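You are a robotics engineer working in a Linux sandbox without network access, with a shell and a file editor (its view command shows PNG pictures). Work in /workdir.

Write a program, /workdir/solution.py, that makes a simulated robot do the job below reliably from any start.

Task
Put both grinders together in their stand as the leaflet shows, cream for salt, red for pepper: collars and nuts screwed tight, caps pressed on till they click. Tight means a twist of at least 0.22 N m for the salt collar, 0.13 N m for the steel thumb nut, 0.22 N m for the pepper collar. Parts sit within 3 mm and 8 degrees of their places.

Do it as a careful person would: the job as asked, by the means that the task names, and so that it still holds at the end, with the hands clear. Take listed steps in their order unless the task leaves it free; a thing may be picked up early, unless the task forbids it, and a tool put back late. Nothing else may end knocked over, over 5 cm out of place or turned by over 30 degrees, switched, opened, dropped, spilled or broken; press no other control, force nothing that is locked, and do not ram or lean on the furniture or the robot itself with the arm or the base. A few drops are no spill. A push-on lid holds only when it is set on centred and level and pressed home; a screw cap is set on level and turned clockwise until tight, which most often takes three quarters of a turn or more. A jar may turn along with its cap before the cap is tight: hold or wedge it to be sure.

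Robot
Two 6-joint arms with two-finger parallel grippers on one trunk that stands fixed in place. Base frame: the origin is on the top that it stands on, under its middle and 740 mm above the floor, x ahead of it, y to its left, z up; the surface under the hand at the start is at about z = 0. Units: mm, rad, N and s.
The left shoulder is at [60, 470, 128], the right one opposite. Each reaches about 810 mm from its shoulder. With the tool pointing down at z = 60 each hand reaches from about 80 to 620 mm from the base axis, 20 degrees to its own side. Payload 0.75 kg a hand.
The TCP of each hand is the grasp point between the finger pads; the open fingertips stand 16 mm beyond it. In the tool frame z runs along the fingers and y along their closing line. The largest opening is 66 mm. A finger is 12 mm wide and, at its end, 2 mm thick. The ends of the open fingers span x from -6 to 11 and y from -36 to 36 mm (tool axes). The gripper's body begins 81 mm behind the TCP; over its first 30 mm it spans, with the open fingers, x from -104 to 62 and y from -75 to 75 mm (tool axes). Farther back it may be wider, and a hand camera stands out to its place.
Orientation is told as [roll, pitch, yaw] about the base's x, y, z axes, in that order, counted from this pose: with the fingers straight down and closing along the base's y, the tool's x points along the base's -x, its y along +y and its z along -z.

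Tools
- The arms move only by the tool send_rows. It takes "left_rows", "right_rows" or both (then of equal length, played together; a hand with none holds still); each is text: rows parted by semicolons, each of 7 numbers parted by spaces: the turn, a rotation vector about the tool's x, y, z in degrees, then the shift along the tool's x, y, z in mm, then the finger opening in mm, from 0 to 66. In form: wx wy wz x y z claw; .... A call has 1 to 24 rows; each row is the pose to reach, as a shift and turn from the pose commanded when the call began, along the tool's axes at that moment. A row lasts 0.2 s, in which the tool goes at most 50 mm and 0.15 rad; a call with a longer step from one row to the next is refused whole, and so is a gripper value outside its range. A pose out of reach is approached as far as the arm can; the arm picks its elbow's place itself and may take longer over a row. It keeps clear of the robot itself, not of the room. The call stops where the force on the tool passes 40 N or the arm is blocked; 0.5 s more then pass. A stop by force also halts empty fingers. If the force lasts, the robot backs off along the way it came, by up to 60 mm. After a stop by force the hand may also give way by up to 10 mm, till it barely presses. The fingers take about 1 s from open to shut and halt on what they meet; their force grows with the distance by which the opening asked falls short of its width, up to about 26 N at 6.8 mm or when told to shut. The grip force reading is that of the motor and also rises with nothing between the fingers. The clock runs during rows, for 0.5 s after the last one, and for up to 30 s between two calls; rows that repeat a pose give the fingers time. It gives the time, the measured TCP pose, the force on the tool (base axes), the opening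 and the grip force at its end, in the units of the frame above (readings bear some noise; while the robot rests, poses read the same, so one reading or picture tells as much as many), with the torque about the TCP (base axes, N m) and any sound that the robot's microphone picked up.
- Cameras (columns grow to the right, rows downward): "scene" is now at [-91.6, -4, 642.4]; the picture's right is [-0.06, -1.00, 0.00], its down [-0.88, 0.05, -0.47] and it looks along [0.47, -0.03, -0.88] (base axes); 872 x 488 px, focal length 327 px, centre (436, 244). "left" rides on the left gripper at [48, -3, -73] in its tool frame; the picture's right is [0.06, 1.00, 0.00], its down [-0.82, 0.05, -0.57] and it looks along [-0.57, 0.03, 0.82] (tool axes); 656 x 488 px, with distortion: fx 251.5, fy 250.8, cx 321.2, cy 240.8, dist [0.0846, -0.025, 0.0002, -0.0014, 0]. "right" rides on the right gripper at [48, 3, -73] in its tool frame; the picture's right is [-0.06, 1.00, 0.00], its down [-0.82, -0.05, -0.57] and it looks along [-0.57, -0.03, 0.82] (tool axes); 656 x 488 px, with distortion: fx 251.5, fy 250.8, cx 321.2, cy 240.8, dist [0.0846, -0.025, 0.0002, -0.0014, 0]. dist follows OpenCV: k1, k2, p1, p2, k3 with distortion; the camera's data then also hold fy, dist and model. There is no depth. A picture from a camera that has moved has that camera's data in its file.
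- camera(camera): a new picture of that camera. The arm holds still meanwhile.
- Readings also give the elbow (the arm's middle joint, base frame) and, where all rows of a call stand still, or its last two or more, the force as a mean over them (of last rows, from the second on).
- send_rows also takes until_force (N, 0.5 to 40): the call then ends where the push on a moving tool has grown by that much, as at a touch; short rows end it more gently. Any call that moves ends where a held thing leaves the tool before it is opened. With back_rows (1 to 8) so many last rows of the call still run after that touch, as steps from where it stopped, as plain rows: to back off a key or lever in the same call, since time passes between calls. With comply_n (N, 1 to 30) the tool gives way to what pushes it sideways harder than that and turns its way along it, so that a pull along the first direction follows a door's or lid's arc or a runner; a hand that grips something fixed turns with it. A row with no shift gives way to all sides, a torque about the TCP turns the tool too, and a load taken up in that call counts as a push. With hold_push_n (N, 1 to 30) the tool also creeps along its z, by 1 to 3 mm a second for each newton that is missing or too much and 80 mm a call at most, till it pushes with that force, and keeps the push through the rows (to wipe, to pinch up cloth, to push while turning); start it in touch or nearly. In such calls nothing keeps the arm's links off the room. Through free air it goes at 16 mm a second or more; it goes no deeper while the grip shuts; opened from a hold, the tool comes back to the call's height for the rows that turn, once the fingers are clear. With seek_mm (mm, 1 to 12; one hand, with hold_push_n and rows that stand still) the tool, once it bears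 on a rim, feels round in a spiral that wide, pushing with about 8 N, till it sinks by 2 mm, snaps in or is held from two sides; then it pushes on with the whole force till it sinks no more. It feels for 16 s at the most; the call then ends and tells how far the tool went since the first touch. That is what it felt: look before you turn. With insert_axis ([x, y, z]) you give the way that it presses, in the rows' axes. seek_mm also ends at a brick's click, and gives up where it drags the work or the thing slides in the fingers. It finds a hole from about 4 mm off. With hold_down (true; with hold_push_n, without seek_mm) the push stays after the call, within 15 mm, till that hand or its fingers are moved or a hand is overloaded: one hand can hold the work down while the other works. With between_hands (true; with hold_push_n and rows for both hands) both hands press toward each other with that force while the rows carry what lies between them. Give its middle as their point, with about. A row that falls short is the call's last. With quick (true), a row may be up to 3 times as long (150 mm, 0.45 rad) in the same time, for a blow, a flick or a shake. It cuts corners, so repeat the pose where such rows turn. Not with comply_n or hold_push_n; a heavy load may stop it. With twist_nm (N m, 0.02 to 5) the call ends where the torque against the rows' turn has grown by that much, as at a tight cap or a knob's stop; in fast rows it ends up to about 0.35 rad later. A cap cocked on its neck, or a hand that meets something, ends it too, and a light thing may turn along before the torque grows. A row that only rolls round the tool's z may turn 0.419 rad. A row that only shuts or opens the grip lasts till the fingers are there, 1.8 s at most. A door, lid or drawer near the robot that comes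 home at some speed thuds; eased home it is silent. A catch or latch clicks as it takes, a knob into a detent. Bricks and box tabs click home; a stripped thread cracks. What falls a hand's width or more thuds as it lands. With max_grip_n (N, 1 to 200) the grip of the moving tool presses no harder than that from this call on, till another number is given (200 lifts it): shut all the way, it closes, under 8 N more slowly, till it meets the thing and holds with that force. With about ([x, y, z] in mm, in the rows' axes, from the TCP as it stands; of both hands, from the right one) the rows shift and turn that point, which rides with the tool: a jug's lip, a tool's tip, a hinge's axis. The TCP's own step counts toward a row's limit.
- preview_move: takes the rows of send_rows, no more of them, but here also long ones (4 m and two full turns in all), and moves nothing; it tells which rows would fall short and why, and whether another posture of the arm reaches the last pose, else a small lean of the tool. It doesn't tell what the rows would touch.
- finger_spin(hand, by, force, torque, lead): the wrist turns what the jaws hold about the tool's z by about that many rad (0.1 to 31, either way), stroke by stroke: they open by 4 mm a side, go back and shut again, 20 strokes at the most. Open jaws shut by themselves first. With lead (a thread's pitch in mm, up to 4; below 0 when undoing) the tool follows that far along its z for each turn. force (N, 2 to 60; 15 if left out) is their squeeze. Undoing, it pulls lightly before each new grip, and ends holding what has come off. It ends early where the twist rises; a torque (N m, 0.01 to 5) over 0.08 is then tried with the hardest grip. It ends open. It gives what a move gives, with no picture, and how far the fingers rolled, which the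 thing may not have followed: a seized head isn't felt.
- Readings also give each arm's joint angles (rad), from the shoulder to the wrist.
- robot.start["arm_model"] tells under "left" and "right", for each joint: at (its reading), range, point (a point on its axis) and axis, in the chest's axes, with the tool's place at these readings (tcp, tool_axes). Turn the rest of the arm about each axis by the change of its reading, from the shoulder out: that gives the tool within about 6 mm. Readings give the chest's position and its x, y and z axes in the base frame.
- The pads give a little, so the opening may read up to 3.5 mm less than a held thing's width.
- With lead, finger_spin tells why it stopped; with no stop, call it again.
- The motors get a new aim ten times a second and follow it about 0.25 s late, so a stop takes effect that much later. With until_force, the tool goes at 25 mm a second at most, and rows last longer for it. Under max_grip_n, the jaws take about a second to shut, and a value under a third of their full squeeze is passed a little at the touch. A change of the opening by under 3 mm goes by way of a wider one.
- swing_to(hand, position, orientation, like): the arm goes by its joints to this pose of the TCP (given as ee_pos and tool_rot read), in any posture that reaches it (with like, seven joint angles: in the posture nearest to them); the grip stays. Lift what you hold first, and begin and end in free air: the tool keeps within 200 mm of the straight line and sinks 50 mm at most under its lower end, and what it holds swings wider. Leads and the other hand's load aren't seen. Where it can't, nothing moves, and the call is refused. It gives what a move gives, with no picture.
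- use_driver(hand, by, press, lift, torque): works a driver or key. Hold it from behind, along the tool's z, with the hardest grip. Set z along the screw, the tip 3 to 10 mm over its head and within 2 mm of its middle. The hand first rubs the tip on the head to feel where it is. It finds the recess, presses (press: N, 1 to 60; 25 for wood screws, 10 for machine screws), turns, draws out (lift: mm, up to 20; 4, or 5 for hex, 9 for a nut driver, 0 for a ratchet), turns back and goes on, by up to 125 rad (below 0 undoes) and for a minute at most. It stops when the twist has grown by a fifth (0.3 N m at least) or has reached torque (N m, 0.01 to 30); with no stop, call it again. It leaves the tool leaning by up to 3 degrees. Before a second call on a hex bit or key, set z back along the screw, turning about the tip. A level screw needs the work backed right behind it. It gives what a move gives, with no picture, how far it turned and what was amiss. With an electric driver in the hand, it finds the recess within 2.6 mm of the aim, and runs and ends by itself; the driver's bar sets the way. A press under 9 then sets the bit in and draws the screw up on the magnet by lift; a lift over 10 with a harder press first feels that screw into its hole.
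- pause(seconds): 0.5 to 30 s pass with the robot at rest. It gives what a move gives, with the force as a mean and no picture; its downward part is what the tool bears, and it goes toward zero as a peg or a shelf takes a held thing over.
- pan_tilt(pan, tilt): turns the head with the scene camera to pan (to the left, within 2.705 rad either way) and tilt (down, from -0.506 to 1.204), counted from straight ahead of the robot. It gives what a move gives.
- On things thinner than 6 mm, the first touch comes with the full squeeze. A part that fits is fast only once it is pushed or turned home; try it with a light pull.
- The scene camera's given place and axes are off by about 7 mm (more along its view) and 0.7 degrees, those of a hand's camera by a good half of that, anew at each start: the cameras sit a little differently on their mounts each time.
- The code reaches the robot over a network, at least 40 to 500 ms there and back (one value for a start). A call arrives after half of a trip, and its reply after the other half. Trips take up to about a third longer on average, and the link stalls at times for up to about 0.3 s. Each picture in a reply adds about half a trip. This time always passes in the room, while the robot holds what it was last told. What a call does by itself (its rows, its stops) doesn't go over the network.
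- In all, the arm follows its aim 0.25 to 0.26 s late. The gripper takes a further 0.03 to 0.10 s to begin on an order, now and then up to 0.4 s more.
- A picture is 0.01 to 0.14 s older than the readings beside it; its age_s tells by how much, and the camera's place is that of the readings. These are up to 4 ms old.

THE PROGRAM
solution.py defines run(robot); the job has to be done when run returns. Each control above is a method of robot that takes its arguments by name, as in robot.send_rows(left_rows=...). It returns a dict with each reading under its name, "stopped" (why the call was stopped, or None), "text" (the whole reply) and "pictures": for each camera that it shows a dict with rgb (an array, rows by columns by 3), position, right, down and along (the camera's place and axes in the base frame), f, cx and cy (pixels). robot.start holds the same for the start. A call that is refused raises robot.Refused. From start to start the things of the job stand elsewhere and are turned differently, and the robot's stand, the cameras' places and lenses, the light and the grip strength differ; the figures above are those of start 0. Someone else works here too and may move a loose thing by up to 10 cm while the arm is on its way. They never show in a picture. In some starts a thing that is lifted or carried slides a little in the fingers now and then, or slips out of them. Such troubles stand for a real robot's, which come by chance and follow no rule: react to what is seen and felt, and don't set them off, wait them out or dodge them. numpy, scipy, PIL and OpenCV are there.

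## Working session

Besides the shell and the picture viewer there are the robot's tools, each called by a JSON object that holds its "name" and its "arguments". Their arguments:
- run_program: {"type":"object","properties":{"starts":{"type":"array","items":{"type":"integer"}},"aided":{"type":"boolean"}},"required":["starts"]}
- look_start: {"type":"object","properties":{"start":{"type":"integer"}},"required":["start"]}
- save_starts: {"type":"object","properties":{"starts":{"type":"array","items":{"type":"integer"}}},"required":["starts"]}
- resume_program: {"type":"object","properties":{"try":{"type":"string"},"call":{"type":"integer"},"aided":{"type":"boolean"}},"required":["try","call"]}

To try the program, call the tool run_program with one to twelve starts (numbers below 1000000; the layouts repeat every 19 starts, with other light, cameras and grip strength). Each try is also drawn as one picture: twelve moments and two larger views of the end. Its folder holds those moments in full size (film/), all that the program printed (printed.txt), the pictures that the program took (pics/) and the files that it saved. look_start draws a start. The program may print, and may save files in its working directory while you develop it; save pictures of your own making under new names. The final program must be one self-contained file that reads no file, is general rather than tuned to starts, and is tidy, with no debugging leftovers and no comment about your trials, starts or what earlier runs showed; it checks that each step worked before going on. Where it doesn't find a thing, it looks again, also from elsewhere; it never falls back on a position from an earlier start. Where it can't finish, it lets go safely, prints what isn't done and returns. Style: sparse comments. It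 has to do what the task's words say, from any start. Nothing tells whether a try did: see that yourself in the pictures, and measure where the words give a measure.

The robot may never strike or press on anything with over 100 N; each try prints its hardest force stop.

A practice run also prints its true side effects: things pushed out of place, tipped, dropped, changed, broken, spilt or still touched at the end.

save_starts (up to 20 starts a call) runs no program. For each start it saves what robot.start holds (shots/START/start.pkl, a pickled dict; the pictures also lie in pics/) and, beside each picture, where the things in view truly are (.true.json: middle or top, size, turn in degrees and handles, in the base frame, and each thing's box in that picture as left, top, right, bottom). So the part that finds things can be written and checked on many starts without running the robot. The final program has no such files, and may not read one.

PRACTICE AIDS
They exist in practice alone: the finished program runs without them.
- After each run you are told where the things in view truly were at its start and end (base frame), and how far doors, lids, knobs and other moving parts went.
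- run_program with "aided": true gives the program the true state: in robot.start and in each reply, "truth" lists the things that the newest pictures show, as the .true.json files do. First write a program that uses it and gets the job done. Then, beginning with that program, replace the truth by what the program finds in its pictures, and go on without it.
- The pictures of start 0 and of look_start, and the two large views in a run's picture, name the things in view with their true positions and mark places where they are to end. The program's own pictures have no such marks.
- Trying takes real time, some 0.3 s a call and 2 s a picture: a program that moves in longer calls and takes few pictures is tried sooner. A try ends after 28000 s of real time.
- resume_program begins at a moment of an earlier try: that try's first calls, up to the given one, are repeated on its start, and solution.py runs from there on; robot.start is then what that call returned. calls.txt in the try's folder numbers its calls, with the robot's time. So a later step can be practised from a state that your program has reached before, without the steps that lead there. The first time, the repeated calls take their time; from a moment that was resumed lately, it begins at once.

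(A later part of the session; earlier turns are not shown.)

{"name": "run_program", "arguments": {"starts": [38,39,40,43,44,45,46,47,50,52,53,55]}}

```text
start 38: the program ran to its end; ended at 832 s after 561 calls; force stops 0; side effects: none; picture: runs/022_start38/film.png
truly, at the start (base frame, mm): grinder stand middle [167.0, -5.0, 15.0], turned -93.0 degrees; rock salt jar middle [243.0, 328.0, 43.0], turned -88.0 degrees; jar seal middle [148.0, 325.0, 13.0], turned -88.0 degrees; burr spring middle [62.0, 165.0, 9.0], turned -88.0 degrees; ring burr middle [137.0, 167.0, 11.0], turned -88.0 degrees; cone burr middle [98.0, 206.0, 11.0], turned -88.0 degrees; salt twist head middle [247.0, 172.0, 21.0], turned -88.0 degrees; nylon washer middle [60.0, 245.0, 13.0], turned -88.0 degrees; peppercorn jar middle [247.0, -349.0, 43.0], turned -91.0 degrees; jar seal middle [152.0, -347.0, 13.0], turned -91.0 degrees; ring burr middle [139.0, -189.0, 11.0], turned -91.0 degrees; cone burr middle [101.0, -228.0, 11.0], turned -91.0 degrees; pepper twist head middle [249.0, -193.0, 21.0], turned -91.0 degrees; nylon washer middle [63.0, -268.0, 13.0], turned -91.0 degrees; salt collar middle [245.0, 250.0, 34.0], turned -88.0 degrees; steel thumb nut middle [58.0, 323.0, 10.0], turned -88.0 degrees
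truly, at the end (base frame, mm): grinder stand middle [170.0, -3.0, 15.0], turned -92.0 degrees; rock salt jar middle [243.0, 328.0, 43.0], turned -88.0 degrees; jar seal middle [148.0, 325.0, 13.0], turned -88.0 degrees; burr spring middle [62.0, 165.0, 9.0], turned -88.0 degrees; ring burr middle [137.0, 167.0, 11.0], turned -88.0 degrees; cone burr middle [98.0, 206.0, 11.0], turned -88.0 degrees; salt twist head middle [247.0, 172.0, 21.0], turned -88.0 degrees; nylon washer middle [60.0, 245.0, 13.0], turned -88.0 degrees; peppercorn jar middle [177.0, -55.0, 51.0], turned -151.0 degrees; jar seal middle [177.0, -56.0, 76.0], turned 153.0 degrees; pepper twist head middle [177.0, -55.0, 112.0], turned -120.0 degrees; salt collar middle [245.0, 250.0, 34.0], turned -88.0 degrees; steel thumb nut middle [58.0, 323.0, 10.0], turned -88.0 degrees; salt dust cap middle [160.0, 247.0, 15.0], turned -88.0 degrees; pepper collar middle [177.0, -55.0, 108.0], turned 5.0 degrees; steel thumb nut middle [177.0, -55.0, 135.0], turned 131.0 degrees
salt ['jar', 'seal', 'collar', 'spring', 'ring', 'cone', 'head', 'washer', 'nut', 'cap']
pepper []

start 39: the program ran to its end; ended at 789 s after 709 calls; force stops 0; side effects: none; picture: runs/022_start39/film.png
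truly, at the start (base frame, mm): grinder stand middle [204.0, -29.0, 15.0], turned -79.0 degrees; rock salt jar middle [250.0, 318.0, 43.0], turned -90.0 degrees; jar seal middle [155.0, 318.0, 13.0], turned -90.0 degrees; ring burr middle [140.0, 160.0, 11.0], turned -90.0 degrees; cone burr middle [102.0, 200.0, 11.0], turned -90.0 degrees; salt twist head middle [250.0, 162.0, 21.0], turned -90.0 degrees; nylon washer middle [65.0, 240.0, 13.0], turned -90.0 degrees; peppercorn jar middle [250.0, -358.0, 43.0], turned -90.0 degrees; jar seal middle [155.0, -358.0, 13.0], turned -90.0 degrees; burr spring middle [65.0, -200.0, 9.0], turned -90.0 degrees; ring burr middle [140.0, -200.0, 11.0], turned -90.0 degrees; cone burr middle [102.0, -240.0, 11.0], turned -90.0 degrees; pepper twist head middle [250.0, -202.0, 21.0], turned -90.0 degrees; nylon washer middle [65.0, -280.0, 13.0], turned -90.0 degrees; salt collar middle [250.0, 240.0, 34.0], turned -90.0 degrees; steel thumb nut middle [65.0, 318.0, 10.0], turned -90.0 degrees
truly, at the end (base frame, mm): grinder stand middle [204.0, -28.0, 15.0], turned -80.0 degrees; rock salt jar middle [250.0, 318.0, 43.0], turned -90.0 degrees; jar seal middle [155.0, 318.0, 13.0], turned -90.0 degrees; ring burr middle [140.0, 160.0, 11.0], turned -90.0 degrees; cone burr middle [102.0, 200.0, 11.0], turned -90.0 degrees; salt twist head middle [250.0, 162.0, 21.0], turned -90.0 degrees; nylon washer middle [65.0, 240.0, 13.0], turned -90.0 degrees; peppercorn jar middle [221.0, -78.0, 51.0], turned -165.0 degrees; jar seal middle [221.0, -78.0, 76.0], turned 148.0 degrees; pepper twist head middle [221.0, -78.0, 112.0], turned -90.0 degrees; nylon washer middle [221.0, -78.0, 128.0], turned -90.0 degrees; salt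 collar middle [250.0, 240.0, 34.0], turned -90.0 degrees; steel thumb nut middle [65.0, 318.0, 10.0], turned -90.0 degrees; salt dust cap middle [165.0, 240.0, 15.0], turned -90.0 degrees; pepper collar middle [221.0, -78.0, 108.0], turned -5.0 degrees; steel thumb nut middle [65.0, -359.0, 10.0], turned -90.0 degrees
Stopped: the nut cannot be found within reach
salt ['jar', 'seal', 'collar', 'spring', 'ring', 'cone', 'head', 'washer', 'nut', 'cap']
pepper ['nut', 'cap']

start 40: the program ran to its end; ended at 622 s after 770 calls; force stops 0; side effects: none; picture: runs/022_start40/film.png
truly, at the start (base frame, mm): grinder stand middle [195.0, -18.0, 15.0], turned -106.0 degrees; rock salt jar middle [250.0, 318.0, 43.0], turned -90.0 degrees; jar seal middle [155.0, 318.0, 13.0], turned -90.0 degrees; ring burr middle [140.0, 160.0, 11.0], turned -90.0 degrees; cone burr middle [102.0, 200.0, 11.0], turned -90.0 degrees; salt twist head middle [250.0, 162.0, 21.0], turned -90.0 degrees; nylon washer middle [65.0, 240.0, 13.0], turned -90.0 degrees; peppercorn jar middle [250.0, -353.0, 43.0], turned -90.0 degrees; jar seal middle [155.0, -353.0, 13.0], turned -90.0 degrees; ring burr middle [140.0, -195.0, 11.0], turned -90.0 degrees; cone burr middle [102.0, -235.0, 11.0], turned -90.0 degrees; pepper twist head middle [250.0, -197.0, 21.0], turned -90.0 degrees; nylon washer middle [65.0, -274.0, 13.0], turned -90.0 degrees; salt collar middle [250.0, 240.0, 34.0], turned -90.0 degrees; steel thumb nut middle [65.0, 318.0, 10.0], turned -90.0 degrees; salt dust cap middle [165.0, 240.0, 15.0], turned -90.0 degrees
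truly, at the end (base frame, mm): grinder stand middle [196.0, -19.0, 15.0], turned -106.0 degrees; rock salt jar middle [250.0, 318.0, 43.0], turned -90.0 degrees; jar seal middle [155.0, 318.0, 13.0], turned -90.0 degrees; ring burr middle [140.0, 160.0, 11.0], turned -90.0 degrees; cone burr middle [102.0, 200.0, 11.0], turned -90.0 degrees; salt twist head middle [250.0, 162.0, 21.0], turned -90.0 degrees; nylon washer middle [65.0, 240.0, 13.0], turned -90.0 degrees; peppercorn jar middle [189.0, -71.0, 51.0], turned -129.0 degrees; jar seal middle [190.0, -71.0, 76.0], turned -173.0 degrees; pepper twist head middle [190.0, -71.0, 112.0], turned -91.0 degrees; nylon washer middle [190.0, -71.0, 128.0], turned -90.0 degrees; salt collar middle [250.0, 240.0, 34.0], turned -90.0 degrees; steel thumb nut middle [65.0, 318.0, 10.0], turned -90.0 degrees; salt dust cap middle [165.0, 240.0, 15.0], turned -90.0 degrees; pepper collar middle [189.0, -71.0, 108.0], turned 31.0 degrees; steel thumb nut middle [65.0, -357.0, 10.0], turned -91.0 degrees
Stopped: the nut cannot be found within reach
salt ['jar', 'seal', 'collar', 'spring', 'ring', 'cone', 'head', 'washer', 'nut', 'cap']
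pepper ['nut', 'cap']

start 43: the program ran to its end; ended at 812 s after 610 calls; force stops 0; side effects: none; picture: runs/022_start43/film.png
truly, at the start (base frame, mm): grinder stand middle [192.0, -17.0, 15.0], turned -95.0 degrees; rock salt jar middle [241.0, 309.0, 43.0], turned -93.0 degrees; jar seal middle [146.0, 314.0, 13.0], turned -93.0 degrees; burr spring middle [47.0, 162.0, 9.0], turned -93.0 degrees; ring burr middle [122.0, 157.0, 11.0], turned -93.0 degrees; cone burr middle [86.0, 200.0, 11.0], turned -93.0 degrees; salt twist head middle [232.0, 153.0, 21.0], turned -93.0 degrees; nylon washer middle [52.0, 242.0, 13.0], turned -93.0 degrees; peppercorn jar middle [243.0, -355.0, 43.0], turned -94.0 degrees; jar seal middle [148.0, -348.0, 13.0], turned -94.0 degrees; ring burr middle [144.0, -190.0, 11.0], turned -94.0 degrees; cone burr middle [103.0, -227.0, 11.0], turned -94.0 degrees; pepper twist head middle [253.0, -199.0, 21.0], turned -94.0 degrees; nylon washer middle [64.0, -264.0, 13.0], turned -94.0 degrees; salt collar middle [236.0, 231.0, 34.0], turned -93.0 degrees; steel thumb nut middle [56.0, 319.0, 10.0], turned -93.0 degrees
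truly, at the end (base frame, mm): grinder stand middle [192.0, -19.0, 15.0], turned -95.0 degrees; rock salt jar middle [241.0, 309.0, 43.0], turned -93.0 degrees; jar seal middle [146.0, 314.0, 13.0], turned -93.0 degrees; burr spring middle [47.0, 162.0, 9.0], turned -93.0 degrees; ring burr middle [122.0, 157.0, 11.0], turned -93.0 degrees; cone burr middle [86.0, 200.0, 11.0], turned -93.0 degrees; salt twist head middle [232.0, 153.0, 21.0], turned -93.0 degrees; nylon washer middle [52.0, 242.0, 13.0], turned -93.0 degrees; peppercorn jar middle [197.0, -71.0, 51.0], turned -134.0 degrees; jar seal middle [197.0, -71.0, 76.0], turned -177.0 degrees; pepper twist head middle [196.0, -70.0, 112.0], turned -95.0 degrees; nylon washer middle [196.0, -70.0, 128.0], turned -92.0 degrees; salt collar middle [236.0, 231.0, 34.0], turned -93.0 degrees; steel thumb nut middle [56.0, 319.0, 10.0], turned -93.0 degrees; salt dust cap middle [152.0, 236.0, 15.0], turned -93.0 degrees; pepper collar middle [197.0, -71.0, 108.0], turned 45.0 degrees
salt ['jar', 'seal', 'collar', 'spring', 'ring', 'cone', 'head', 'washer', 'nut', 'cap']
pepper []

start 44: the program ran to its end; ended at 368 s after 267 calls; force stops 0; side effects: none; picture: runs/022_start44/film.png
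truly, at the start (base frame, mm): grinder stand middle [136.0, -21.0, 15.0], turned -85.0 degrees; rock salt jar middle [244.0, 304.0, 43.0], turned -93.0 degrees; jar seal middle [149.0, 309.0, 13.0], turned -93.0 degrees; burr spring middle [51.0, 155.0, 9.0], turned -93.0 degrees; ring burr middle [126.0, 152.0, 11.0], turned -93.0 degrees; cone burr middle [90.0, 194.0, 11.0], turned -93.0 degrees; salt twist head middle [236.0, 149.0, 21.0], turned -93.0 degrees; nylon washer middle [55.0, 235.0, 13.0], turned -93.0 degrees; peppercorn jar middle [230.0, -350.0, 43.0], turned -88.0 degrees; jar seal middle [135.0, -353.0, 13.0], turned -88.0 degrees; burr spring middle [40.0, -197.0, 9.0], turned -88.0 degrees; ring burr middle [115.0, -195.0, 11.0], turned -88.0 degrees; cone burr middle [78.0, -236.0, 11.0], turned -88.0 degrees; pepper twist head middle [225.0, -194.0, 21.0], turned -88.0 degrees; nylon washer middle [43.0, -277.0, 13.0], turned -88.0 degrees; salt collar middle [240.0, 226.0, 34.0], turned -93.0 degrees
truly, at the end (base frame, mm): grinder stand middle [135.0, -23.0, 15.0], turned -85.0 degrees; rock salt jar middle [244.0, 304.0, 43.0], turned -93.0 degrees; jar seal middle [149.0, 309.0, 13.0], turned -93.0 degrees; burr spring middle [51.0, 155.0, 9.0], turned -93.0 degrees; ring burr middle [126.0, 152.0, 11.0], turned -93.0 degrees; cone burr middle [90.0, 194.0, 11.0], turned -93.0 degrees; salt twist head middle [236.0, 149.0, 21.0], turned -93.0 degrees; nylon washer middle [55.0, 235.0, 13.0], turned -93.0 degrees; peppercorn jar middle [147.0, -73.0, 51.0], turned -88.0 degrees; jar seal middle [151.0, -189.0, 13.0], turned -136.0 degrees; burr spring middle [40.0, -197.0, 9.0], turned -88.0 degrees; ring burr middle [115.0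, -195.0, 11.0], turned -88.0 degrees; cone burr middle [78.0, -236.0, 11.0], turned -88.0 degrees; pepper twist head middle [225.0, -194.0, 21.0], turned -88.0 degrees; nylon washer middle [43.0, -277.0, 13.0], turned -88.0 degrees; salt collar middle [240.0, 226.0, 34.0], turned -93.0 degrees
Stopped: the seal cannot be found within reach
salt ['jar', 'seal', 'collar', 'spring', 'ring', 'cone', 'head', 'washer', 'nut', 'cap']
pepper ['seal', 'collar', 'spring', 'ring', 'cone', 'head', 'washer', 'nut', 'cap']

start 45: the program ran to its end; ended at 686 s after 576 calls; force stops 0; side effects: none; picture: runs/022_start45/film.png
truly, at the start (base frame, mm): grinder stand middle [198.0, -12.0, 15.0], turned -90.0 degrees; rock salt jar middle [244.0, 314.0, 43.0], turned -92.0 degrees; jar seal middle [149.0, 318.0, 13.0], turned -92.0 degrees; burr spring middle [53.0, 163.0, 9.0], turned -92.0 degrees; ring burr middle [128.0, 160.0, 11.0], turned -92.0 degrees; cone burr middle [91.0, 202.0, 11.0], turned -92.0 degrees; salt twist head middle [238.0, 158.0, 21.0], turned -92.0 degrees; nylon washer middle [56.0, 243.0, 13.0], turned -92.0 degrees; peppercorn jar middle [249.0, -343.0, 43.0], turned -91.0 degrees; jar seal middle [154.0, -341.0, 13.0], turned -91.0 degrees; burr spring middle [66.0, -182.0, 9.0], turned -91.0 degrees; ring burr middle [141.0, -183.0, 11.0], turned -91.0 degrees; cone burr middle [103.0, -222.0, 11.0], turned -91.0 degrees; pepper twist head middle [251.0, -187.0, 21.0], turned -91.0 degrees; nylon washer middle [65.0, -262.0, 13.0], turned -91.0 degrees; salt collar middle [241.0, 236.0, 34.0], turned -92.0 degrees
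truly, at the end (base frame, mm): grinder stand middle [198.0, -16.0, 15.0], turned -91.0 degrees; rock salt jar middle [244.0, 314.0, 43.0], turned -92.0 degrees; jar seal middle [149.0, 318.0, 13.0], turned -92.0 degrees; burr spring middle [53.0, 163.0, 9.0], turned -92.0 degrees; ring burr middle [128.0, 160.0, 11.0], turned -92.0 degrees; cone burr middle [91.0, 202.0, 11.0], turned -92.0 degrees; salt twist head middle [238.0, 158.0, 21.0], turned -92.0 degrees; nylon washer middle [56.0, 243.0, 13.0], turned -92.0 degrees; peppercorn jar middle [205.0, -69.0, 51.0], turned 67.0 degrees; jar seal middle [205.0, -69.0, 76.0], turned -23.0 degrees; pepper twist head middle [206.0, -69.0, 112.0], turned 89.0 degrees; nylon washer middle [205.0, -68.0, 128.0], turned 92.0 degrees; salt collar middle [241.0, 236.0, 34.0], turned -92.0 degrees; steel thumb nut middle [59.0, 321.0, 10.0], turned -92.0 degrees; salt dust cap middle [156.0, 239.0, 15.0], turned -92.0 degrees; pepper collar middle [205.0, -69.0, 108.0], turned -136.0 degrees
salt ['jar', 'seal', 'collar', 'spring', 'ring', 'cone', 'head', 'washer', 'nut', 'cap']
pepper []

start 46: the program ran to its end; ended at 575 s after 685 calls; force stops 0; side effects: none; picture: runs/022_start46/film.png
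truly, at the start (base frame, mm): grinder stand middle [180.0, -20.0, 15.0], turned -90.0 degrees; rock salt jar middle [254.0, 305.0, 43.0], turned -95.0 degrees; jar seal middle [159.0, 312.0, 13.0], turned -95.0 degrees; burr spring middle [57.0, 162.0, 9.0], turned -95.0 degrees; ring burr middle [131.0, 156.0, 11.0], turned -95.0 degrees; cone burr middle [97.0, 199.0, 11.0], turned -95.0 degrees; salt twist head middle [241.0, 149.0, 21.0], turned -95.0 degrees; nylon washer middle [63.0, 242.0, 13.0], turned -95.0 degrees; peppercorn jar middle [235.0, -351.0, 43.0], turned -90.0 degrees; jar seal middle [140.0, -351.0, 13.0], turned -90.0 degrees; burr spring middle [50.0, -193.0, 9.0], turned -90.0 degrees; ring burr middle [125.0, -193.0, 11.0], turned -90.0 degrees; cone burr middle [87.0, -233.0, 11.0], turned -90.0 degrees; pepper twist head middle [235.0, -195.0, 21.0], turned -90.0 degrees; nylon washer middle [50.0, -273.0, 13.0], turned -90.0 degrees; salt collar middle [247.0, 227.0, 34.0], turned -95.0 degrees
truly, at the end (base frame, mm): grinder stand middle [181.0, -19.0, 15.0], turned -90.0 degrees; rock salt jar middle [254.0, 305.0, 43.0], turned -95.0 degrees; jar seal middle [159.0, 312.0, 13.0], turned -95.0 degrees; burr spring middle [57.0, 162.0, 9.0], turned -95.0 degrees; ring burr middle [131.0, 156.0, 11.0], turned -95.0 degrees; cone burr middle [97.0, 199.0, 11.0], turned -95.0 degrees; salt twist head middle [241.0, 149.0, 21.0], turned -95.0 degrees; nylon washer middle [63.0, 242.0, 13.0], turned -95.0 degrees; peppercorn jar middle [190.0, -71.0, 51.0], turned 141.0 degrees; jar seal middle [190.0, -72.0, 76.0], turned 80.0 degrees; pepper twist head middle [191.0, -71.0, 112.0], turned -91.0 degrees; nylon washer middle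 [190.0, -71.0, 128.0], turned -90.0 degrees; salt collar middle [247.0, 227.0, 34.0], turned -95.0 degrees; steel thumb nut middle [69.0, 319.0, 10.0], turned -95.0 degrees; salt dust cap middle [163.0, 234.0, 15.0], turned -95.0 degrees; pepper collar middle [190.0, -71.0, 108.0], turned -126.0 degrees
Stopped: the nut cannot be found within reach
salt ['jar', 'seal', 'collar', 'spring', 'ring', 'cone', 'head', 'washer', 'nut', 'cap']
pepper ['nut', 'cap']

start 47: the program ran to its end; ended at 461 s after 440 calls; force stops 0; side effects: none; picture: runs/022_start47/film.png
truly, at the start (base frame, mm): grinder stand middle [200.0, -4.0, 15.0], turned -91.0 degrees; rock salt jar middle [250.0, 318.0, 43.0], turned -90.0 degrees; jar seal middle [155.0, 318.0, 13.0], turned -90.0 degrees; burr spring middle [65.0, 160.0, 9.0], turned -90.0 degrees; ring burr middle [140.0, 160.0, 11.0], turned -90.0 degrees; cone burr middle [102.0, 200.0, 11.0], turned -90.0 degrees; salt twist head middle [250.0, 162.0, 21.0], turned -90.0 degrees; nylon washer middle [65.0, 240.0, 13.0], turned -90.0 degrees; peppercorn jar middle [250.0, -358.0, 43.0], turned -90.0 degrees; jar seal middle [155.0, -358.0, 13.0], turned -90.0 degrees; burr spring middle [65.0, -200.0, 9.0], turned -90.0 degrees; ring burr middle [140.0, -200.0, 11.0], turned -90.0 degrees; cone burr middle [102.0, -240.0, 11.0], turned -90.0 degrees; pepper twist head middle [250.0, -202.0, 21.0], turned -90.0 degrees; nylon washer middle [65.0, -280.0, 13.0], turned -90.0 degrees; salt collar middle [250.0, 240.0, 34.0], turned -90.0 degrees
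truly, at the end (base frame, mm): grinder stand middle [201.0, -2.0, 15.0], turned -91.0 degrees; rock salt jar middle [250.0, 318.0, 43.0], turned -90.0 degrees; jar seal middle [155.0, 318.0, 13.0], turned -90.0 degrees; burr spring middle [65.0, 160.0, 9.0], turned -90.0 degrees; ring burr middle [140.0, 160.0, 11.0], turned -90.0 degrees; cone burr middle [102.0, 200.0, 11.0], turned -90.0 degrees; salt twist head middle [250.0, 162.0, 21.0], turned -90.0 degrees; nylon washer middle [65.0, 240.0, 13.0], turned -90.0 degrees; peppercorn jar middle [208.0, -53.0, 51.0], turned 22.0 degrees; jar seal middle [208.0, -53.0, 76.0], turned -37.0 degrees; burr spring middle [207.0, -54.0, 100.0], turned -90.0 degrees; ring burr middle [140.0, -200.0, 11.0], turned -90.0 degrees; cone burr middle [102.0, -240.0, 11.0], turned -90.0 degrees; pepper twist head middle [250.0, -202.0, 21.0], turned -90.0 degrees; nylon washer middle [65.0, -280.0, 13.0], turned -90.0 degrees; salt collar middle [250.0, 240.0, 34.0], turned -90.0 degrees
Stopped: the spring cannot be found within reach
salt ['jar', 'seal', 'collar', 'spring', 'ring', 'cone', 'head', 'washer', 'nut', 'cap']
pepper ['spring', 'ring', 'cone', 'head', 'washer', 'nut', 'cap']

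start 50: the program ran to its end; ended at 836 s after 599 calls; force stops 0; side effects: none; picture: runs/022_start50/film.png
truly, at the start (base frame, mm): grinder stand middle [154.0, -23.0, 15.0], turned -72.0 degrees; rock salt jar middle [244.0, 311.0, 43.0], turned -93.0 degrees; jar seal middle [149.0, 317.0, 13.0], turned -93.0 degrees; ring burr middle [125.0, 160.0, 11.0], turned -93.0 degrees; cone burr middle [90.0, 202.0, 11.0], turned -93.0 degrees; salt twist head middle [235.0, 155.0, 21.0], turned -93.0 degrees; nylon washer middle [55.0, 244.0, 13.0], turned -93.0 degrees; peppercorn jar middle [250.0, -358.0, 43.0], turned -90.0 degrees; jar seal middle [155.0, -358.0, 13.0], turned -90.0 degrees; ring burr middle [140.0, -200.0, 11.0], turned -90.0 degrees; cone burr middle [102.0, -240.0, 11.0], turned -90.0 degrees; pepper twist head middle [250.0, -202.0, 21.0], turned -90.0 degrees; nylon washer middle [65.0, -280.0, 13.0], turned -90.0 degrees; salt collar middle [240.0, 233.0, 34.0], turned -93.0 degrees; steel thumb nut middle [59.0, 322.0, 10.0], turned -93.0 degrees; salt dust cap middle [155.0, 238.0, 15.0], turned -93.0 degrees
truly, at the end (base frame, mm): grinder stand middle [154.0, -24.0, 15.0], turned -72.0 degrees; rock salt jar middle [244.0, 311.0, 43.0], turned -93.0 degrees; jar seal middle [149.0, 317.0, 13.0], turned -93.0 degrees; ring burr middle [125.0, 160.0, 11.0], turned -93.0 degrees; cone burr middle [90.0, 202.0, 11.0], turned -93.0 degrees; salt twist head middle [235.0, 155.0, 21.0], turned -93.0 degrees; nylon washer middle [55.0, 244.0, 13.0], turned -93.0 degrees; peppercorn jar middle [177.0, -71.0, 51.0], turned 86.0 degrees; jar seal middle [178.0, -72.0, 76.0], turned 40.0 degrees; pepper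 twist head middle [178.0, -71.0, 112.0], turned 128.0 degrees; salt collar middle [240.0, 233.0, 34.0], turned -93.0 degrees; steel thumb nut middle [59.0, 322.0, 10.0], turned -93.0 degrees; salt dust cap middle [155.0, 238.0, 15.0], turned -93.0 degrees; pepper collar middle [177.0, -71.0, 108.0], turned -116.0 degrees; steel thumb nut middle [177.0, -71.0, 135.0], turned 36.0 degrees; pepper dust cap middle [178.0, -71.0, 137.0], turned -90.0 degrees
salt ['jar', 'seal', 'collar', 'spring', 'ring', 'cone', 'head', 'washer', 'nut', 'cap']
pepper []

start 52: the program ran to its end; ended at 778 s after 907 calls; force stops 0; side effects: none; picture: runs/022_start52/film.png
truly, at the start (base frame, mm): grinder stand middle [203.0, -26.0, 15.0], turned -83.0 degrees; rock salt jar middle [253.0, 316.0, 43.0], turned -93.0 degrees; jar seal middle [158.0, 321.0, 13.0], turned -93.0 degrees; ring burr middle [135.0, 164.0, 11.0], turned -93.0 degrees; cone burr middle [99.0, 206.0, 11.0], turned -93.0 degrees; salt twist head middle [244.0, 160.0, 21.0], turned -93.0 degrees; nylon washer middle [64.0, 248.0, 13.0], turned -93.0 degrees; peppercorn jar middle [250.0, -358.0, 43.0], turned -90.0 degrees; jar seal middle [155.0, -358.0, 13.0], turned -90.0 degrees; ring burr middle [140.0, -200.0, 11.0], turned -90.0 degrees; cone burr middle [102.0, -240.0, 11.0], turned -90.0 degrees; pepper twist head middle [250.0, -202.0, 21.0], turned -90.0 degrees; nylon washer middle [65.0, -280.0, 13.0], turned -90.0 degrees; salt collar middle [249.0, 238.0, 34.0], turned -93.0 degrees; steel thumb nut middle [68.0, 326.0, 10.0], turned -93.0 degrees; salt dust cap middle [164.0, 242.0, 15.0], turned -93.0 degrees
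truly, at the end (base frame, mm): grinder stand middle [204.0, -25.0, 15.0], turned -83.0 degrees; rock salt jar middle [253.0, 316.0, 43.0], turned -93.0 degrees; jar seal middle [158.0, 321.0, 13.0], turned -93.0 degrees; ring burr middle [135.0, 164.0, 11.0], turned -93.0 degrees; cone burr middle [99.0, 206.0, 11.0], turned -93.0 degrees; salt twist head middle [244.0, 160.0, 21.0], turned -93.0 degrees; nylon washer middle [64.0, 248.0, 13.0], turned -93.0 degrees; peppercorn jar middle [219.0, -75.0, 51.0], turned -128.0 degrees; jar seal middle [219.0, -76.0, 76.0], turned -172.0 degrees; pepper twist head middle [218.0, -75.0, 112.0], turned -90.0 degrees; nylon washer middle [219.0, -75.0, 128.0], turned -89.0 degrees; salt collar middle [249.0, 238.0, 34.0], turned -93.0 degrees; steel thumb nut middle [68.0, 326.0, 10.0], turned -93.0 degrees; salt dust cap middle [164.0, 242.0, 15.0], turned -93.0 degrees; pepper collar middle [219.0, -75.0, 108.0], turned -48.0 degrees; steel thumb nut middle [64.0, -363.0, 10.0], turned -89.0 degrees
Stopped: the nut cannot be found within reach
salt ['jar', 'seal', 'collar', 'spring', 'ring', 'cone', 'head', 'washer', 'nut', 'cap']
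pepper ['nut', 'cap']

start 53: the program ran to its end; ended at 655 s after 781 calls; force stops 0; side effects: none; picture: runs/022_start53/film.png
truly, at the start (base frame, mm): grinder stand middle [235.0, -10.0, 15.0], turned -80.0 degrees; rock salt jar middle [244.0, 320.0, 43.0], turned -90.0 degrees; jar seal middle [149.0, 319.0, 13.0], turned -90.0 degrees; ring burr middle [135.0, 161.0, 11.0], turned -90.0 degrees; cone burr middle [97.0, 201.0, 11.0], turned -90.0 degrees; salt twist head middle [245.0, 164.0, 21.0], turned -90.0 degrees; nylon washer middle [60.0, 241.0, 13.0], turned -90.0 degrees; peppercorn jar middle [250.0, -358.0, 43.0], turned -90.0 degrees; jar seal middle [155.0, -358.0, 13.0], turned -90.0 degrees; burr spring middle [65.0, -200.0, 9.0], turned -90.0 degrees; ring burr middle [140.0, -200.0, 11.0], turned -90.0 degrees; cone burr middle [102.0, -240.0, 11.0], turned -90.0 degrees; pepper twist head middle [250.0, -202.0, 21.0], turned -90.0 degrees; nylon washer middle [65.0, -280.0, 13.0], turned -90.0 degrees; salt collar middle [245.0, 242.0, 34.0], turned -90.0 degrees; steel thumb nut middle [59.0, 319.0, 10.0], turned -90.0 degrees
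truly, at the end (base frame, mm): grinder stand middle [239.0, -13.0, 15.0], turned -80.0 degrees; rock salt jar middle [244.0, 320.0, 43.0], turned -90.0 degrees; jar seal middle [149.0, 319.0, 13.0], turned -90.0 degrees; ring burr middle [135.0, 161.0, 11.0], turned -90.0 degrees; cone burr middle [97.0, 201.0, 11.0], turned -90.0 degrees; salt twist head middle [245.0, 164.0, 21.0], turned -90.0 degrees; nylon washer middle [60.0, 241.0, 13.0], turned -90.0 degrees; peppercorn jar middle [257.0, -63.0, 51.0], turned 132.0 degrees; pepper twist head middle [257.0, -62.0, 112.0], turned -90.0 degrees; nylon washer middle [256.0, -62.0, 128.0], turned -85.0 degrees; salt collar middle [245.0, 242.0, 34.0], turned -90.0 degrees; steel thumb nut middle [59.0, 319.0, 10.0], turned -90.0 degrees; salt dust cap middle [160.0, 242.0, 15.0], turned -90.0 degrees; pepper collar middle [257.0, -63.0, 108.0], turned -71.0 degrees; steel thumb nut middle [60.0, -355.0, 10.0], turned -90.0 degrees; pepper dust cap middle [160.0, -277.0, 15.0], turned -90.0 degrees
Stopped: the nut cannot be found within reach
salt ['jar', 'seal', 'collar', 'spring', 'ring', 'cone', 'head', 'washer', 'nut', 'cap']
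pepper ['nut', 'cap']

start 55: the program ran to its end; ended at 272 s after 240 calls; force stops 7, the hardest at 55 N; side effects: gr pepper jar is still touched; gr pepper collar is still touched; picture: runs/022_start55/film.png
truly, at the start (base frame, mm): grinder stand middle [233.0, -36.0, 15.0], turned -89.0 degrees; rock salt jar middle [250.0, 318.0, 43.0], turned -90.0 degrees; jar seal middle [155.0, 318.0, 13.0], turned -90.0 degrees; ring burr middle [140.0, 160.0, 11.0], turned -90.0 degrees; cone burr middle [102.0, 200.0, 11.0], turned -90.0 degrees; salt twist head middle [250.0, 162.0, 21.0], turned -90.0 degrees; nylon washer middle [65.0, 240.0, 13.0], turned -90.0 degrees; peppercorn jar middle [250.0, -358.0, 43.0], turned -90.0 degrees; jar seal middle [155.0, -358.0, 13.0], turned -90.0 degrees; ring burr middle [140.0, -200.0, 11.0], turned -90.0 degrees; cone burr middle [102.0, -240.0, 11.0], turned -90.0 degrees; pepper twist head middle [250.0, -202.0, 21.0], turned -90.0 degrees; nylon washer middle [65.0, -280.0, 13.0], turned -90.0 degrees; salt collar middle [250.0, 240.0, 34.0], turned -90.0 degrees; steel thumb nut middle [65.0, 318.0, 10.0], turned -90.0 degrees; salt dust cap middle [165.0, 240.0, 15.0], turned -90.0 degrees
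truly, at the end (base frame, mm): grinder stand middle [233.0, -27.0, 15.0], turned -89.0 degrees; rock salt jar middle [250.0, 318.0, 43.0], turned -90.0 degrees; jar seal middle [155.0, 318.0, 13.0], turned -90.0 degrees; ring burr middle [140.0, 160.0, 11.0], turned -90.0 degrees; cone burr middle [102.0, 200.0, 11.0], turned -90.0 degrees; salt twist head middle [250.0, 162.0, 21.0], turned -90.0 degrees; nylon washer middle [65.0, 240.0, 13.0], turned -90.0 degrees; peppercorn jar middle [258.0, -356.0, 43.0], turned -82.0 degrees; jar seal middle [258.0, -356.0, 68.0], turned -125.0 degrees; ring burr middle [135.0, -196.0, 11.0], turned -88.0 degrees; cone burr middle [98.0, -237.0, 11.0], turned -88.0 degrees; pepper twist head middle [245.0, -197.0, 21.0], turned -88.0 degrees; nylon washer middle [63.0, -278.0, 13.0], turned -88.0 degrees; salt collar middle [250.0, 240.0, 34.0], turned -90.0 degrees; steel thumb nut middle [65.0, 318.0, 10.0], turned -90.0 degrees; salt dust cap middle [165.0, 240.0, 15.0], turned -90.0 degrees
Stopped: the right arm was stopped
While drawing back: the right arm was stopped.
While drawing back: the right arm was stopped.
salt ['jar', 'seal', 'collar', 'spring', 'ring', 'cone', 'head', 'washer', 'nut', 'cap']
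pepper ['collar', 'spring', 'ring', 'cone', 'head', 'washer', 'nut', 'cap']
```

```bash
cd /workdir; for s in 39 40 46 52 53; do echo == $s; awk '/CK pepperwasher/{f=1} f' runs/022_start$s/notes.txt | grep -v -E "  go|  bear" | cut -c1-260 | head -24; done
```

```text
== 39
472 CK pepperwasher
472 preview [  64.4 -361.4   20.9] 1.05  row 1, 2 (row 1: the arm would meet the robot's body; short by 17.0 mm and 0.105 rad; no clear posture reaches the last pose from here)
472 preview [  63.9 -361.2   20.9] 1.31  row 1, 2 (row 1: the arm would meet the robot's body; short by 4.0 mm and 0.035 rad; no clear posture reaches the last pose from here)
472 preview [  63.3 -361.1   20.9] 1.57  row 1, 2 (row 1: the arm would meet the robot's body; short by 11.0 mm and 0.087 rad; no clear posture reaches the last pose from here)
472 preview [  62.8 -361.2   20.9] 1.83  row 1, 2 (row 1: the arm would meet the robot's body; short by 18.0 mm and 0.192 rad; no clear posture reaches the last pose from here)
472 preview [  65.4 -359.7   21.1] 1.05  row 1, 2 (row 1: the arm would meet the robot's body; short by 15.0 mm and 0.087 rad; no clear posture reaches the last pose from here)
472 preview [  64.4 -359.2   21.1] 1.31  row 1, 2 (row 1: the arm would meet the robot's body; short by 6.0 mm and 0.035 rad; no clear posture reaches the last pose from here; it does with the tool turned by [-0.
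472 preview [  63.3 -359.1   21.1] 1.57  row 1, 2 (row 1: the arm would meet the robot's body; short by 11.0 mm and 0.105 rad; no clear posture reaches the last pose from here)
472 preview [  62.3 -359.2   21.1] 1.83  row 1, 2 (row 1: the arm would meet the robot's body; short by 18.0 mm and 0.192 rad; no clear posture reaches the last pose from here)
472 preview [  66.4 -358.0   21.0] 1.05  row 1, 2 (row 1: the arm would meet the robot's body; short by 11.0 mm and 0.07 rad; no clear posture reaches the last pose from here)
472 preview [  64.9 -357.4   21.0] 1.31  row 1, 2 (row 1: the arm would meet the robot's body; short by 3.0 mm and 0.017 rad; another posture of the arm reaches the last pose)
472 preview [  63.3 -357.1   21.0] 1.57  row 1, 2 (row 1: the arm would meet the robot's body; short by 11.0 mm and 0.105 rad; no clear posture reaches the last pose from here)
472 preview [  61.8 -357.4   21.0] 1.83  row 1, 2 (row 1: the arm would meet the robot's body; short by 18.0 mm and 0.192 rad; no clear posture reaches the last pose from here)
486 confirmed [('cap', 0.84)]
486 find nut [(0.69, array([  65.4, -360.8,    1.5])), (0.29, array([  65.5, -277.6,    6.4])), (0.24, array([ 149.8, -359.6,    1.9])), (0.13, array([  81.0, -416.0,    4.6]))]
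486 preview [  64.5 -363.0   20.9] 1.05  row 1, 2 (row 1: the arm would meet the robot's body; short by 13.0 mm and 0.157 rad; no clear posture reaches the last pose from here)
486 preview [  63.9 -362.8   20.9] 1.31  row 1, 2 (row 1: the arm would meet the robot's body; short by 10.0 mm and 0.14 rad; no clear posture reaches the last pose from here)
486 preview [  63.4 -362.7   20.9] 1.57  row 1, 2 (row 1: the arm would meet the robot's body; short by 16.0 mm and 0.279 rad; no clear posture reaches the last pose from here)
486 preview [  62.9 -362.8   20.9] 1.83  row 1, 2 (row 1: the arm would meet the robot's body; short by 21.0 mm and 0.436 rad; no clear posture reaches the last pose from here)
486 preview [  65.5 -361.2   21.1] 1.05  row 1, 2 (row 1: the arm would meet the robot's body; short by 12.0 mm and 0.157 rad; no clear posture reaches the last pose from here)
486 preview [  64.5 -360.8   21.1] 1.31  row 1, 2 (row 1: the arm would meet the robot's body; short by 7.0 mm and 0.122 rad; no clear posture reaches the last pose from here; it does with the tool turned by [-0.
486 preview [  63.4 -360.7   21.1] 1.57  row 1, 2 (row 1: the arm would meet the robot's body; short by 15.0 mm and 0.279 rad; no clear posture reaches the last pose from here)
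486 preview [  62.3 -360.8   21.1] 1.83  row 1, 2 (row 1: the arm would meet the robot's body; short by 20.0 mm and 0.419 rad; no clear posture reaches the last pose from here)
486 preview [  66.5 -359.5   21.0] 1.05  row 1, 2 (row 1: the arm would meet the robot's body; short by 11.0 mm and 0.157 rad; no clear posture reaches the last pose from here)
== 40
400 CK pepperwasher
400 preview [  69.1 -355.4   20.9] 1.05  row 1, 2 (row 1: the arm would meet the robot's body; short by 16.0 mm and 0.105 rad; no clear posture reaches the last pose from here)
400 preview [  68.6 -355.2   20.9] 1.31  row 1, 2 (row 1: the arm would meet the robot's body; short by 11.0 mm and 0.087 rad; no clear posture reaches the last pose from here)
400 preview [  68.1 -355.1   20.9] 1.57  row 1, 2 (row 1: the arm would meet the robot's body; short by 8.0 mm and 0.07 rad; no clear posture reaches the last pose from here)
400 preview [  67.5 -355.2   20.9] 1.83  row 1, 2 (row 1: the arm would meet the robot's body; short by 17.0 mm and 0.175 rad; no clear posture reaches the last pose from here)
400 preview [  70.1 -353.6   21.1] 1.05  row 1, 2 (row 1: the arm would meet the robot's body; short by 10.0 mm and 0.07 rad; no clear posture reaches the last pose from here)
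400 preview [  69.1 -353.2   21.1] 1.31  row 1, 2 (row 1: the arm would meet the robot's body; short by 6.0 mm and 0.035 rad; no clear posture reaches the last pose from here)
400 preview [  68.1 -353.0   21.1] 1.57  row 1, 2 (row 1: the arm would meet the robot's body; short by 7.0 mm and 0.07 rad; no clear posture reaches the last pose from here; it does with the tool turned by [-0.4
400 preview [  67.0 -353.2   21.1] 1.83  row 1, 2 (row 1: the arm would meet the robot's body; short by 17.0 mm and 0.175 rad; no clear posture reaches the last pose from here)
400 preview [  71.1 -351.9   21.0] 1.05  row 1, 2 (row 1: the arm would meet the robot's body; short by 7.0 mm and 0.052 rad; no clear posture reaches the last pose from here)
400 preview [  69.6 -351.3   21.0] 1.31  row 2 (row 2: the arm would meet the robot's body; short by 74.0 mm and 0.0 rad; no clear posture reaches the last pose from here; it does with the tool turned by [-0.14, 
400 preview [  68.1 -351.1   21.0] 1.57  row 1, 2 (row 1: the arm would meet the robot's body; short by 7.0 mm and 0.07 rad; another posture of the arm reaches the last pose)
400 preview [  66.5 -351.3   21.0] 1.83  row 1, 2 (row 1: the arm would meet the robot's body; short by 16.0 mm and 0.175 rad; no clear posture reaches the last pose from here)
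408 confirmed [('cap', 0.4)]
408 find nut [(0.72, array([  70.3, -358.3,    1.5])), (0.33, array([  68.9, -279.9,    5.9])), (0.19, array([  84.0, -414.2,    1.9])), (0.18, array([ 140.6, -386.7,    6.2]))]
408 preview [  69.3 -360.4   20.9] 1.05  row 1, 2 (row 1: the arm would meet the robot's body; short by 16.0 mm and 0.209 rad; no clear posture reaches the last pose from here)
408 preview [  68.8 -360.2   20.9] 1.31  row 1, 2 (row 1: the arm would meet the robot's body; short by 13.0 mm and 0.192 rad; no clear posture reaches the last pose from here)
408 preview [  68.3 -360.2   20.9] 1.57  row 1, 2 (row 1: the arm would meet the robot's body; short by 14.0 mm and 0.262 rad; no clear posture reaches the last pose from here)
408 preview [  67.8 -360.2   20.9] 1.83  row 1, 2 (row 1: the arm would meet the robot's body; short by 17.0 mm and 0.367 rad; no clear posture reaches the last pose from here)
408 preview [  70.4 -358.7   21.1] 1.05  row 1, 2 (row 1: the arm would meet the robot's body; short by 12.0 mm and 0.157 rad; no clear posture reaches the last pose from here)
408 preview [  69.4 -358.3   21.1] 1.31  row 1, 2 (row 1: the arm would meet the robot's body; short by 9.0 mm and 0.14 rad; no clear posture reaches the last pose from here)
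408 preview [  68.3 -358.1   21.1] 1.57  row 1, 2 (row 1: the arm would meet the robot's body; short by 12.0 mm and 0.209 rad; no clear posture reaches the last pose from here)
408 preview [  67.2 -358.3   21.1] 1.83  row 1, 2 (row 1: the arm would meet the robot's body; short by 17.0 mm and 0.349 rad; no clear posture reaches the last pose from here)
408 preview [  71.3 -357.0   21.0] 1.05  row 1, 2 (row 1: the arm would meet the robot's body; short by 10.0 mm and 0.14 rad; no clear posture reaches the last pose from here)
== 46
370 CK pepperwasher
370 preview [  52.1 -352.1   20.9] 1.31  row 1, 2 (row 1: the arm would meet the robot's body; short by 13.0 mm and 0.087 rad; no clear posture reaches the last pose from here)
370 preview [  51.6 -352.1   20.9] 1.57  row 2 (row 2: the arm would meet the robot's body; short by 73.0 mm and 0.035 rad; no clear posture reaches the last pose from here; it does with the tool turned by [-0.19
370 preview [  51.0 -352.1   20.9] 1.83  row 1, 2 (row 1: the arm would meet the robot's body; short by 17.0 mm and 0.157 rad; no clear posture reaches the last pose from here)
370 preview [  52.6 -350.2   21.1] 1.31  row 1, 2 (row 1: the arm would meet the robot's body; short by 12.0 mm and 0.087 rad; no clear posture reaches the last pose from here)
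370 preview [  51.6 -350.0   21.1] 1.57  row 2 (row 2: the arm would meet the robot's body; short by 70.0 mm and 0.035 rad; another posture of the arm reaches the last pose)
370 preview [  50.5 -350.2   21.1] 1.83  row 1, 2 (row 1: the arm would meet the robot's body; short by 17.0 mm and 0.175 rad; no clear posture reaches the last pose from here)
370 preview [  53.1 -348.3   21.0] 1.31  row 1, 2 (row 1: the arm would meet the robot's body; short by 10.0 mm and 0.07 rad; no clear posture reaches the last pose from here; it does with the tool turned by [-0.
370 preview [  51.6 -348.1   21.0] 1.57  row 2 (row 2: the arm would meet the robot's body; short by 72.0 mm and 0.035 rad; another posture of the arm reaches the last pose)
370 preview [  50.0 -348.3   21.0] 1.83  row 1, 2 (row 1: the arm would meet the robot's body; short by 14.0 mm and 0.14 rad; no clear posture reaches the last pose from here)
377 confirmed [('cap', 0.83)]
377 find nut [(0.7, array([  54.1, -351.4,    2.9])), (0.33, array([  56.8, -273.4,   -0.5])), (0.29, array([ 125.8, -371.4,    3.0])), (0.15, array([  89.1, -408.0,    2.2]))]
377 preview [  52.6 -353.4   20.9] 1.31  row 1, 2 (row 1: the arm would meet the robot's body; short by 22.0 mm and 0.262 rad; no clear posture reaches the last pose from here)
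377 preview [  52.1 -353.3   20.9] 1.57  row 1, 2 (row 1: the arm would meet the robot's body; short by 6.0 mm and 0.087 rad; no clear posture reaches the last pose from here; it does with the tool turned by [-0.
377 preview [  51.5 -353.4   20.9] 1.83  row 1, 2 (row 1: the arm would meet the robot's body; short by 18.0 mm and 0.297 rad; no clear posture reaches the last pose from here)
377 preview [  53.1 -351.4   21.1] 1.31  row 1, 2 (row 1: the arm would meet the robot's body; short by 17.0 mm and 0.227 rad; no clear posture reaches the last pose from here)
377 preview [  52.1 -351.3   21.1] 1.57  row 1, 2 (row 1: the arm would meet the robot's body; short by 4.0 mm and 0.07 rad; another posture of the arm reaches the last pose)
377 preview [  51.0 -351.4   21.1] 1.83  row 1, 2 (row 1: the arm would meet the robot's body; short by 15.0 mm and 0.262 rad; no clear posture reaches the last pose from here)
377 preview [  53.6 -349.5   21.0] 1.31  row 1, 2 (row 1: the arm would meet the robot's body; short by 12.0 mm and 0.157 rad; no clear posture reaches the last pose from here; it does with the tool turned by [-0
377 preview [  52.1 -349.3   21.0] 1.57  row 2 (row 2: the arm would meet the robot's body; short by 74.0 mm and 0.052 rad; another posture of the arm reaches the last pose)
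377 preview [  50.5 -349.5   21.0] 1.83  row 1, 2 (row 1: the arm would meet the robot's body; short by 13.0 mm and 0.209 rad; no clear posture reaches the last pose from here)
381 pick pepper nut [  56.8 -273.4    0.0] [-5.4 -1.2 -0.0] 0.05 yaw -0.00 lean 0.00
396 confirmed [('cap', 0.81)]
396 find nut [(0.7, array([  54.2, -352.0,    2.3])), (0.39, array([142.9, -51.2,   4.3])), (0.39, array([137.9, -90.6,   2.8])), (0.3, array([  53.8, -269.9,    4.6]))]
== 52
446 CK pepperwasher
446 preview [  65.0 -359.3   20.9] 1.05  row 1, 2 (row 1: the arm would meet the robot's body; short by 19.0 mm and 0.122 rad; no clear posture reaches the last pose from here)
446 preview [  64.5 -359.1   20.9] 1.31  row 1, 2 (row 1: the arm would meet the robot's body; short by 13.0 mm and 0.105 rad; no clear posture reaches the last pose from here)
446 preview [  63.9 -359.1   20.9] 1.57  row 1, 2 (row 1: the arm would meet the robot's body; short by 7.0 mm and 0.052 rad; no clear posture reaches the last pose from here; it does with the tool turned by [-0.
446 preview [  63.4 -359.1   20.9] 1.83  row 1, 2 (row 1: the arm would meet the robot's body; short by 16.0 mm and 0.157 rad; no clear posture reaches the last pose from here)
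446 preview [  66.0 -357.6   21.1] 1.05  row 1, 2 (row 1: the arm would meet the robot's body; short by 15.0 mm and 0.087 rad; no clear posture reaches the last pose from here)
446 preview [  65.0 -357.2   21.1] 1.31  row 1, 2 (row 1: the arm would meet the robot's body; short by 9.0 mm and 0.07 rad; no clear posture reaches the last pose from here)
446 preview [  63.9 -357.0   21.1] 1.57  row 1, 2 (row 1: the arm would meet the robot's body; short by 7.0 mm and 0.052 rad; no clear posture reaches the last pose from here; it does with the tool turned by [-0.
446 preview [  62.9 -357.2   21.1] 1.83  row 1, 2 (row 1: the arm would meet the robot's body; short by 16.0 mm and 0.175 rad; no clear posture reaches the last pose from here)
446 preview [  67.0 -355.9   21.0] 1.05  row 1, 2 (row 1: the arm would meet the robot's body; short by 10.0 mm and 0.07 rad; no clear posture reaches the last pose from here)
446 preview [  65.5 -355.3   21.0] 1.31  row 1, 2 (row 1: the arm would meet the robot's body; short by 4.0 mm and 0.035 rad; no clear posture reaches the last pose from here; it does with the tool turned by [-0.
446 preview [  63.9 -355.1   21.0] 1.57  row 1, 2 (row 1: the arm would meet the robot's body; short by 6.0 mm and 0.052 rad; another posture of the arm reaches the last pose)
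446 preview [  62.4 -355.3   21.0] 1.83  row 1, 2 (row 1: the arm would meet the robot's body; short by 16.0 mm and 0.157 rad; no clear posture reaches the last pose from here)
458 confirmed [('cap', 0.88)]
458 find nut [(0.74, array([  64.5, -362.7,    2.3])), (0.34, array([  65.9, -284.0,   -2.0])), (0.32, array([ 131.7, -381.5,    3.2])), (0.19, array([  62.7, -271.7,    2.9]))]
458 preview [  63.5 -364.9   20.9] 1.05  row 1, 2 (row 1: the arm would meet the robot's body; short by 19.0 mm and 0.227 rad; no clear posture reaches the last pose from here)
458 preview [  63.0 -364.7   20.9] 1.31  row 1, 2 (row 1: the arm would meet the robot's body; short by 16.0 mm and 0.244 rad; no clear posture reaches the last pose from here)
458 preview [  62.5 -364.7   20.9] 1.57  row 1, 2 (row 1: the arm would meet the robot's body; short by 16.0 mm and 0.279 rad; no clear posture reaches the last pose from here)
458 preview [  62.0 -364.7   20.9] 1.83  row 1, 2 (row 1: the arm would meet the robot's body; short by 20.0 mm and 0.419 rad; no clear posture reaches the last pose from here)
458 preview [  64.6 -363.2   21.1] 1.05  row 1, 2 (row 1: the arm would meet the robot's body; short by 16.0 mm and 0.209 rad; no clear posture reaches the last pose from here)
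458 preview [  63.6 -362.7   21.1] 1.31  row 1, 2 (row 1: the arm would meet the robot's body; short by 13.0 mm and 0.192 rad; no clear posture reaches the last pose from here)
458 preview [  62.5 -362.6   21.1] 1.57  row 1, 2 (row 1: the arm would meet the robot's body; short by 15.0 mm and 0.262 rad; no clear posture reaches the last pose from here)
458 preview [  61.4 -362.7   21.1] 1.83  row 1, 2 (row 1: the arm would meet the robot's body; short by 20.0 mm and 0.401 rad; no clear posture reaches the last pose from here)
458 preview [  65.5 -361.5   21.0] 1.05  row 1, 2 (row 1: the arm would meet the robot's body; short by 14.0 mm and 0.175 rad; no clear posture reaches the last pose from here)
== 53
427 CK pepperwasher
427 preview [  64.7 -361.0   20.9] 1.05  row 1, 2 (row 1: the arm would meet the robot's body; short by 14.0 mm and 0.087 rad; no clear posture reaches the last pose from here)
427 preview [  64.2 -360.8   20.9] 1.31  row 1, 2 (row 1: the arm would meet the robot's body; short by 9.0 mm and 0.07 rad; no clear posture reaches the last pose from here)
427 preview [  63.7 -360.7   20.9] 1.57  row 1, 2 (row 1: the arm would meet the robot's body; short by 12.0 mm and 0.105 rad; no clear posture reaches the last pose from here)
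427 preview [  63.1 -360.8   20.9] 1.83  row 1, 2 (row 1: the arm would meet the robot's body; short by 20.0 mm and 0.192 rad; no clear posture reaches the last pose from here)
427 preview [  65.7 -359.2   21.1] 1.05  row 1, 2 (row 1: the arm would meet the robot's body; short by 11.0 mm and 0.07 rad; no clear posture reaches the last pose from here)
427 preview [  64.7 -358.8   21.1] 1.31  row 1, 2 (row 1: the arm would meet the robot's body; short by 4.0 mm and 0.035 rad; no clear posture reaches the last pose from here)
427 preview [  63.7 -358.6   21.1] 1.57  row 1, 2 (row 1: the arm would meet the robot's body; short by 11.0 mm and 0.105 rad; no clear posture reaches the last pose from here)
427 preview [  62.6 -358.8   21.1] 1.83  row 1, 2 (row 1: the arm would meet the robot's body; short by 18.0 mm and 0.175 rad; no clear posture reaches the last pose from here)
427 preview [  66.7 -357.5   21.0] 1.05  row 1, 2 (row 1: the arm would meet the robot's body; short by 8.0 mm and 0.052 rad; no clear posture reaches the last pose from here)
427 preview [  65.2 -356.9   21.0] 1.31  row 2 (row 2: the arm would meet the robot's body; short by 74.0 mm and 0.0 rad; no clear posture reaches the last pose from here)
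427 preview [  63.7 -356.7   21.0] 1.57  row 1, 2 (row 1: the arm would meet the robot's body; short by 9.0 mm and 0.087 rad; no clear posture reaches the last pose from here)
427 preview [  62.1 -356.9   21.0] 1.83  row 1, 2 (row 1: the arm would meet the robot's body; short by 16.0 mm and 0.157 rad; no clear posture reaches the last pose from here)
435 confirmed [('cap', 0.11)]
435 find nut [(0.72, array([  60.8, -355.6,    4.4])), (0.34, array([  64.5, -277.0,   -0.6])), (0.29, array([ 126.5, -374.8,    8.6])), (0.27, array([ 149.1, -355.6,    5.4]))]
435 preview [  59.8 -357.8   20.9] 1.05  row 1, 2 (row 1: the arm would meet the robot's body; short by 13.0 mm and 0.157 rad; no clear posture reaches the last pose from here)
435 preview [  59.3 -357.6   20.9] 1.31  row 1, 2 (row 1: the arm would meet the robot's body; short by 10.0 mm and 0.14 rad; no clear posture reaches the last pose from here)
435 preview [  58.8 -357.5   20.9] 1.57  row 1, 2 (row 1: the arm would meet the robot's body; short by 9.0 mm and 0.157 rad; no clear posture reaches the last pose from here)
435 preview [  58.2 -357.6   20.9] 1.83  row 1, 2 (row 1: the arm would meet the robot's body; short by 13.0 mm and 0.262 rad; no clear posture reaches the last pose from here)
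435 preview [  60.9 -356.0   21.1] 1.05  row 1, 2 (row 1: the arm would meet the robot's body; short by 11.0 mm and 0.14 rad; no clear posture reaches the last pose from here)
435 preview [  59.9 -355.6   21.1] 1.31  row 1, 2 (row 1: the arm would meet the robot's body; short by 6.0 mm and 0.087 rad; no clear posture reaches the last pose from here)
435 preview [  58.8 -355.4   21.1] 1.57  row 1, 2 (row 1: the arm would meet the robot's body; short by 7.0 mm and 0.122 rad; no clear posture reaches the last pose from here)
435 preview [  57.7 -355.6   21.1] 1.83  row 1, 2 (row 1: the arm would meet the robot's body; short by 12.0 mm and 0.244 rad; no clear posture reaches the last pose from here)
435 preview [  61.8 -354.3   21.0] 1.05  row 1, 2 (row 1: the arm would meet the robot's body; short by 8.0 mm and 0.122 rad; no clear posture reaches the last pose from here)
```

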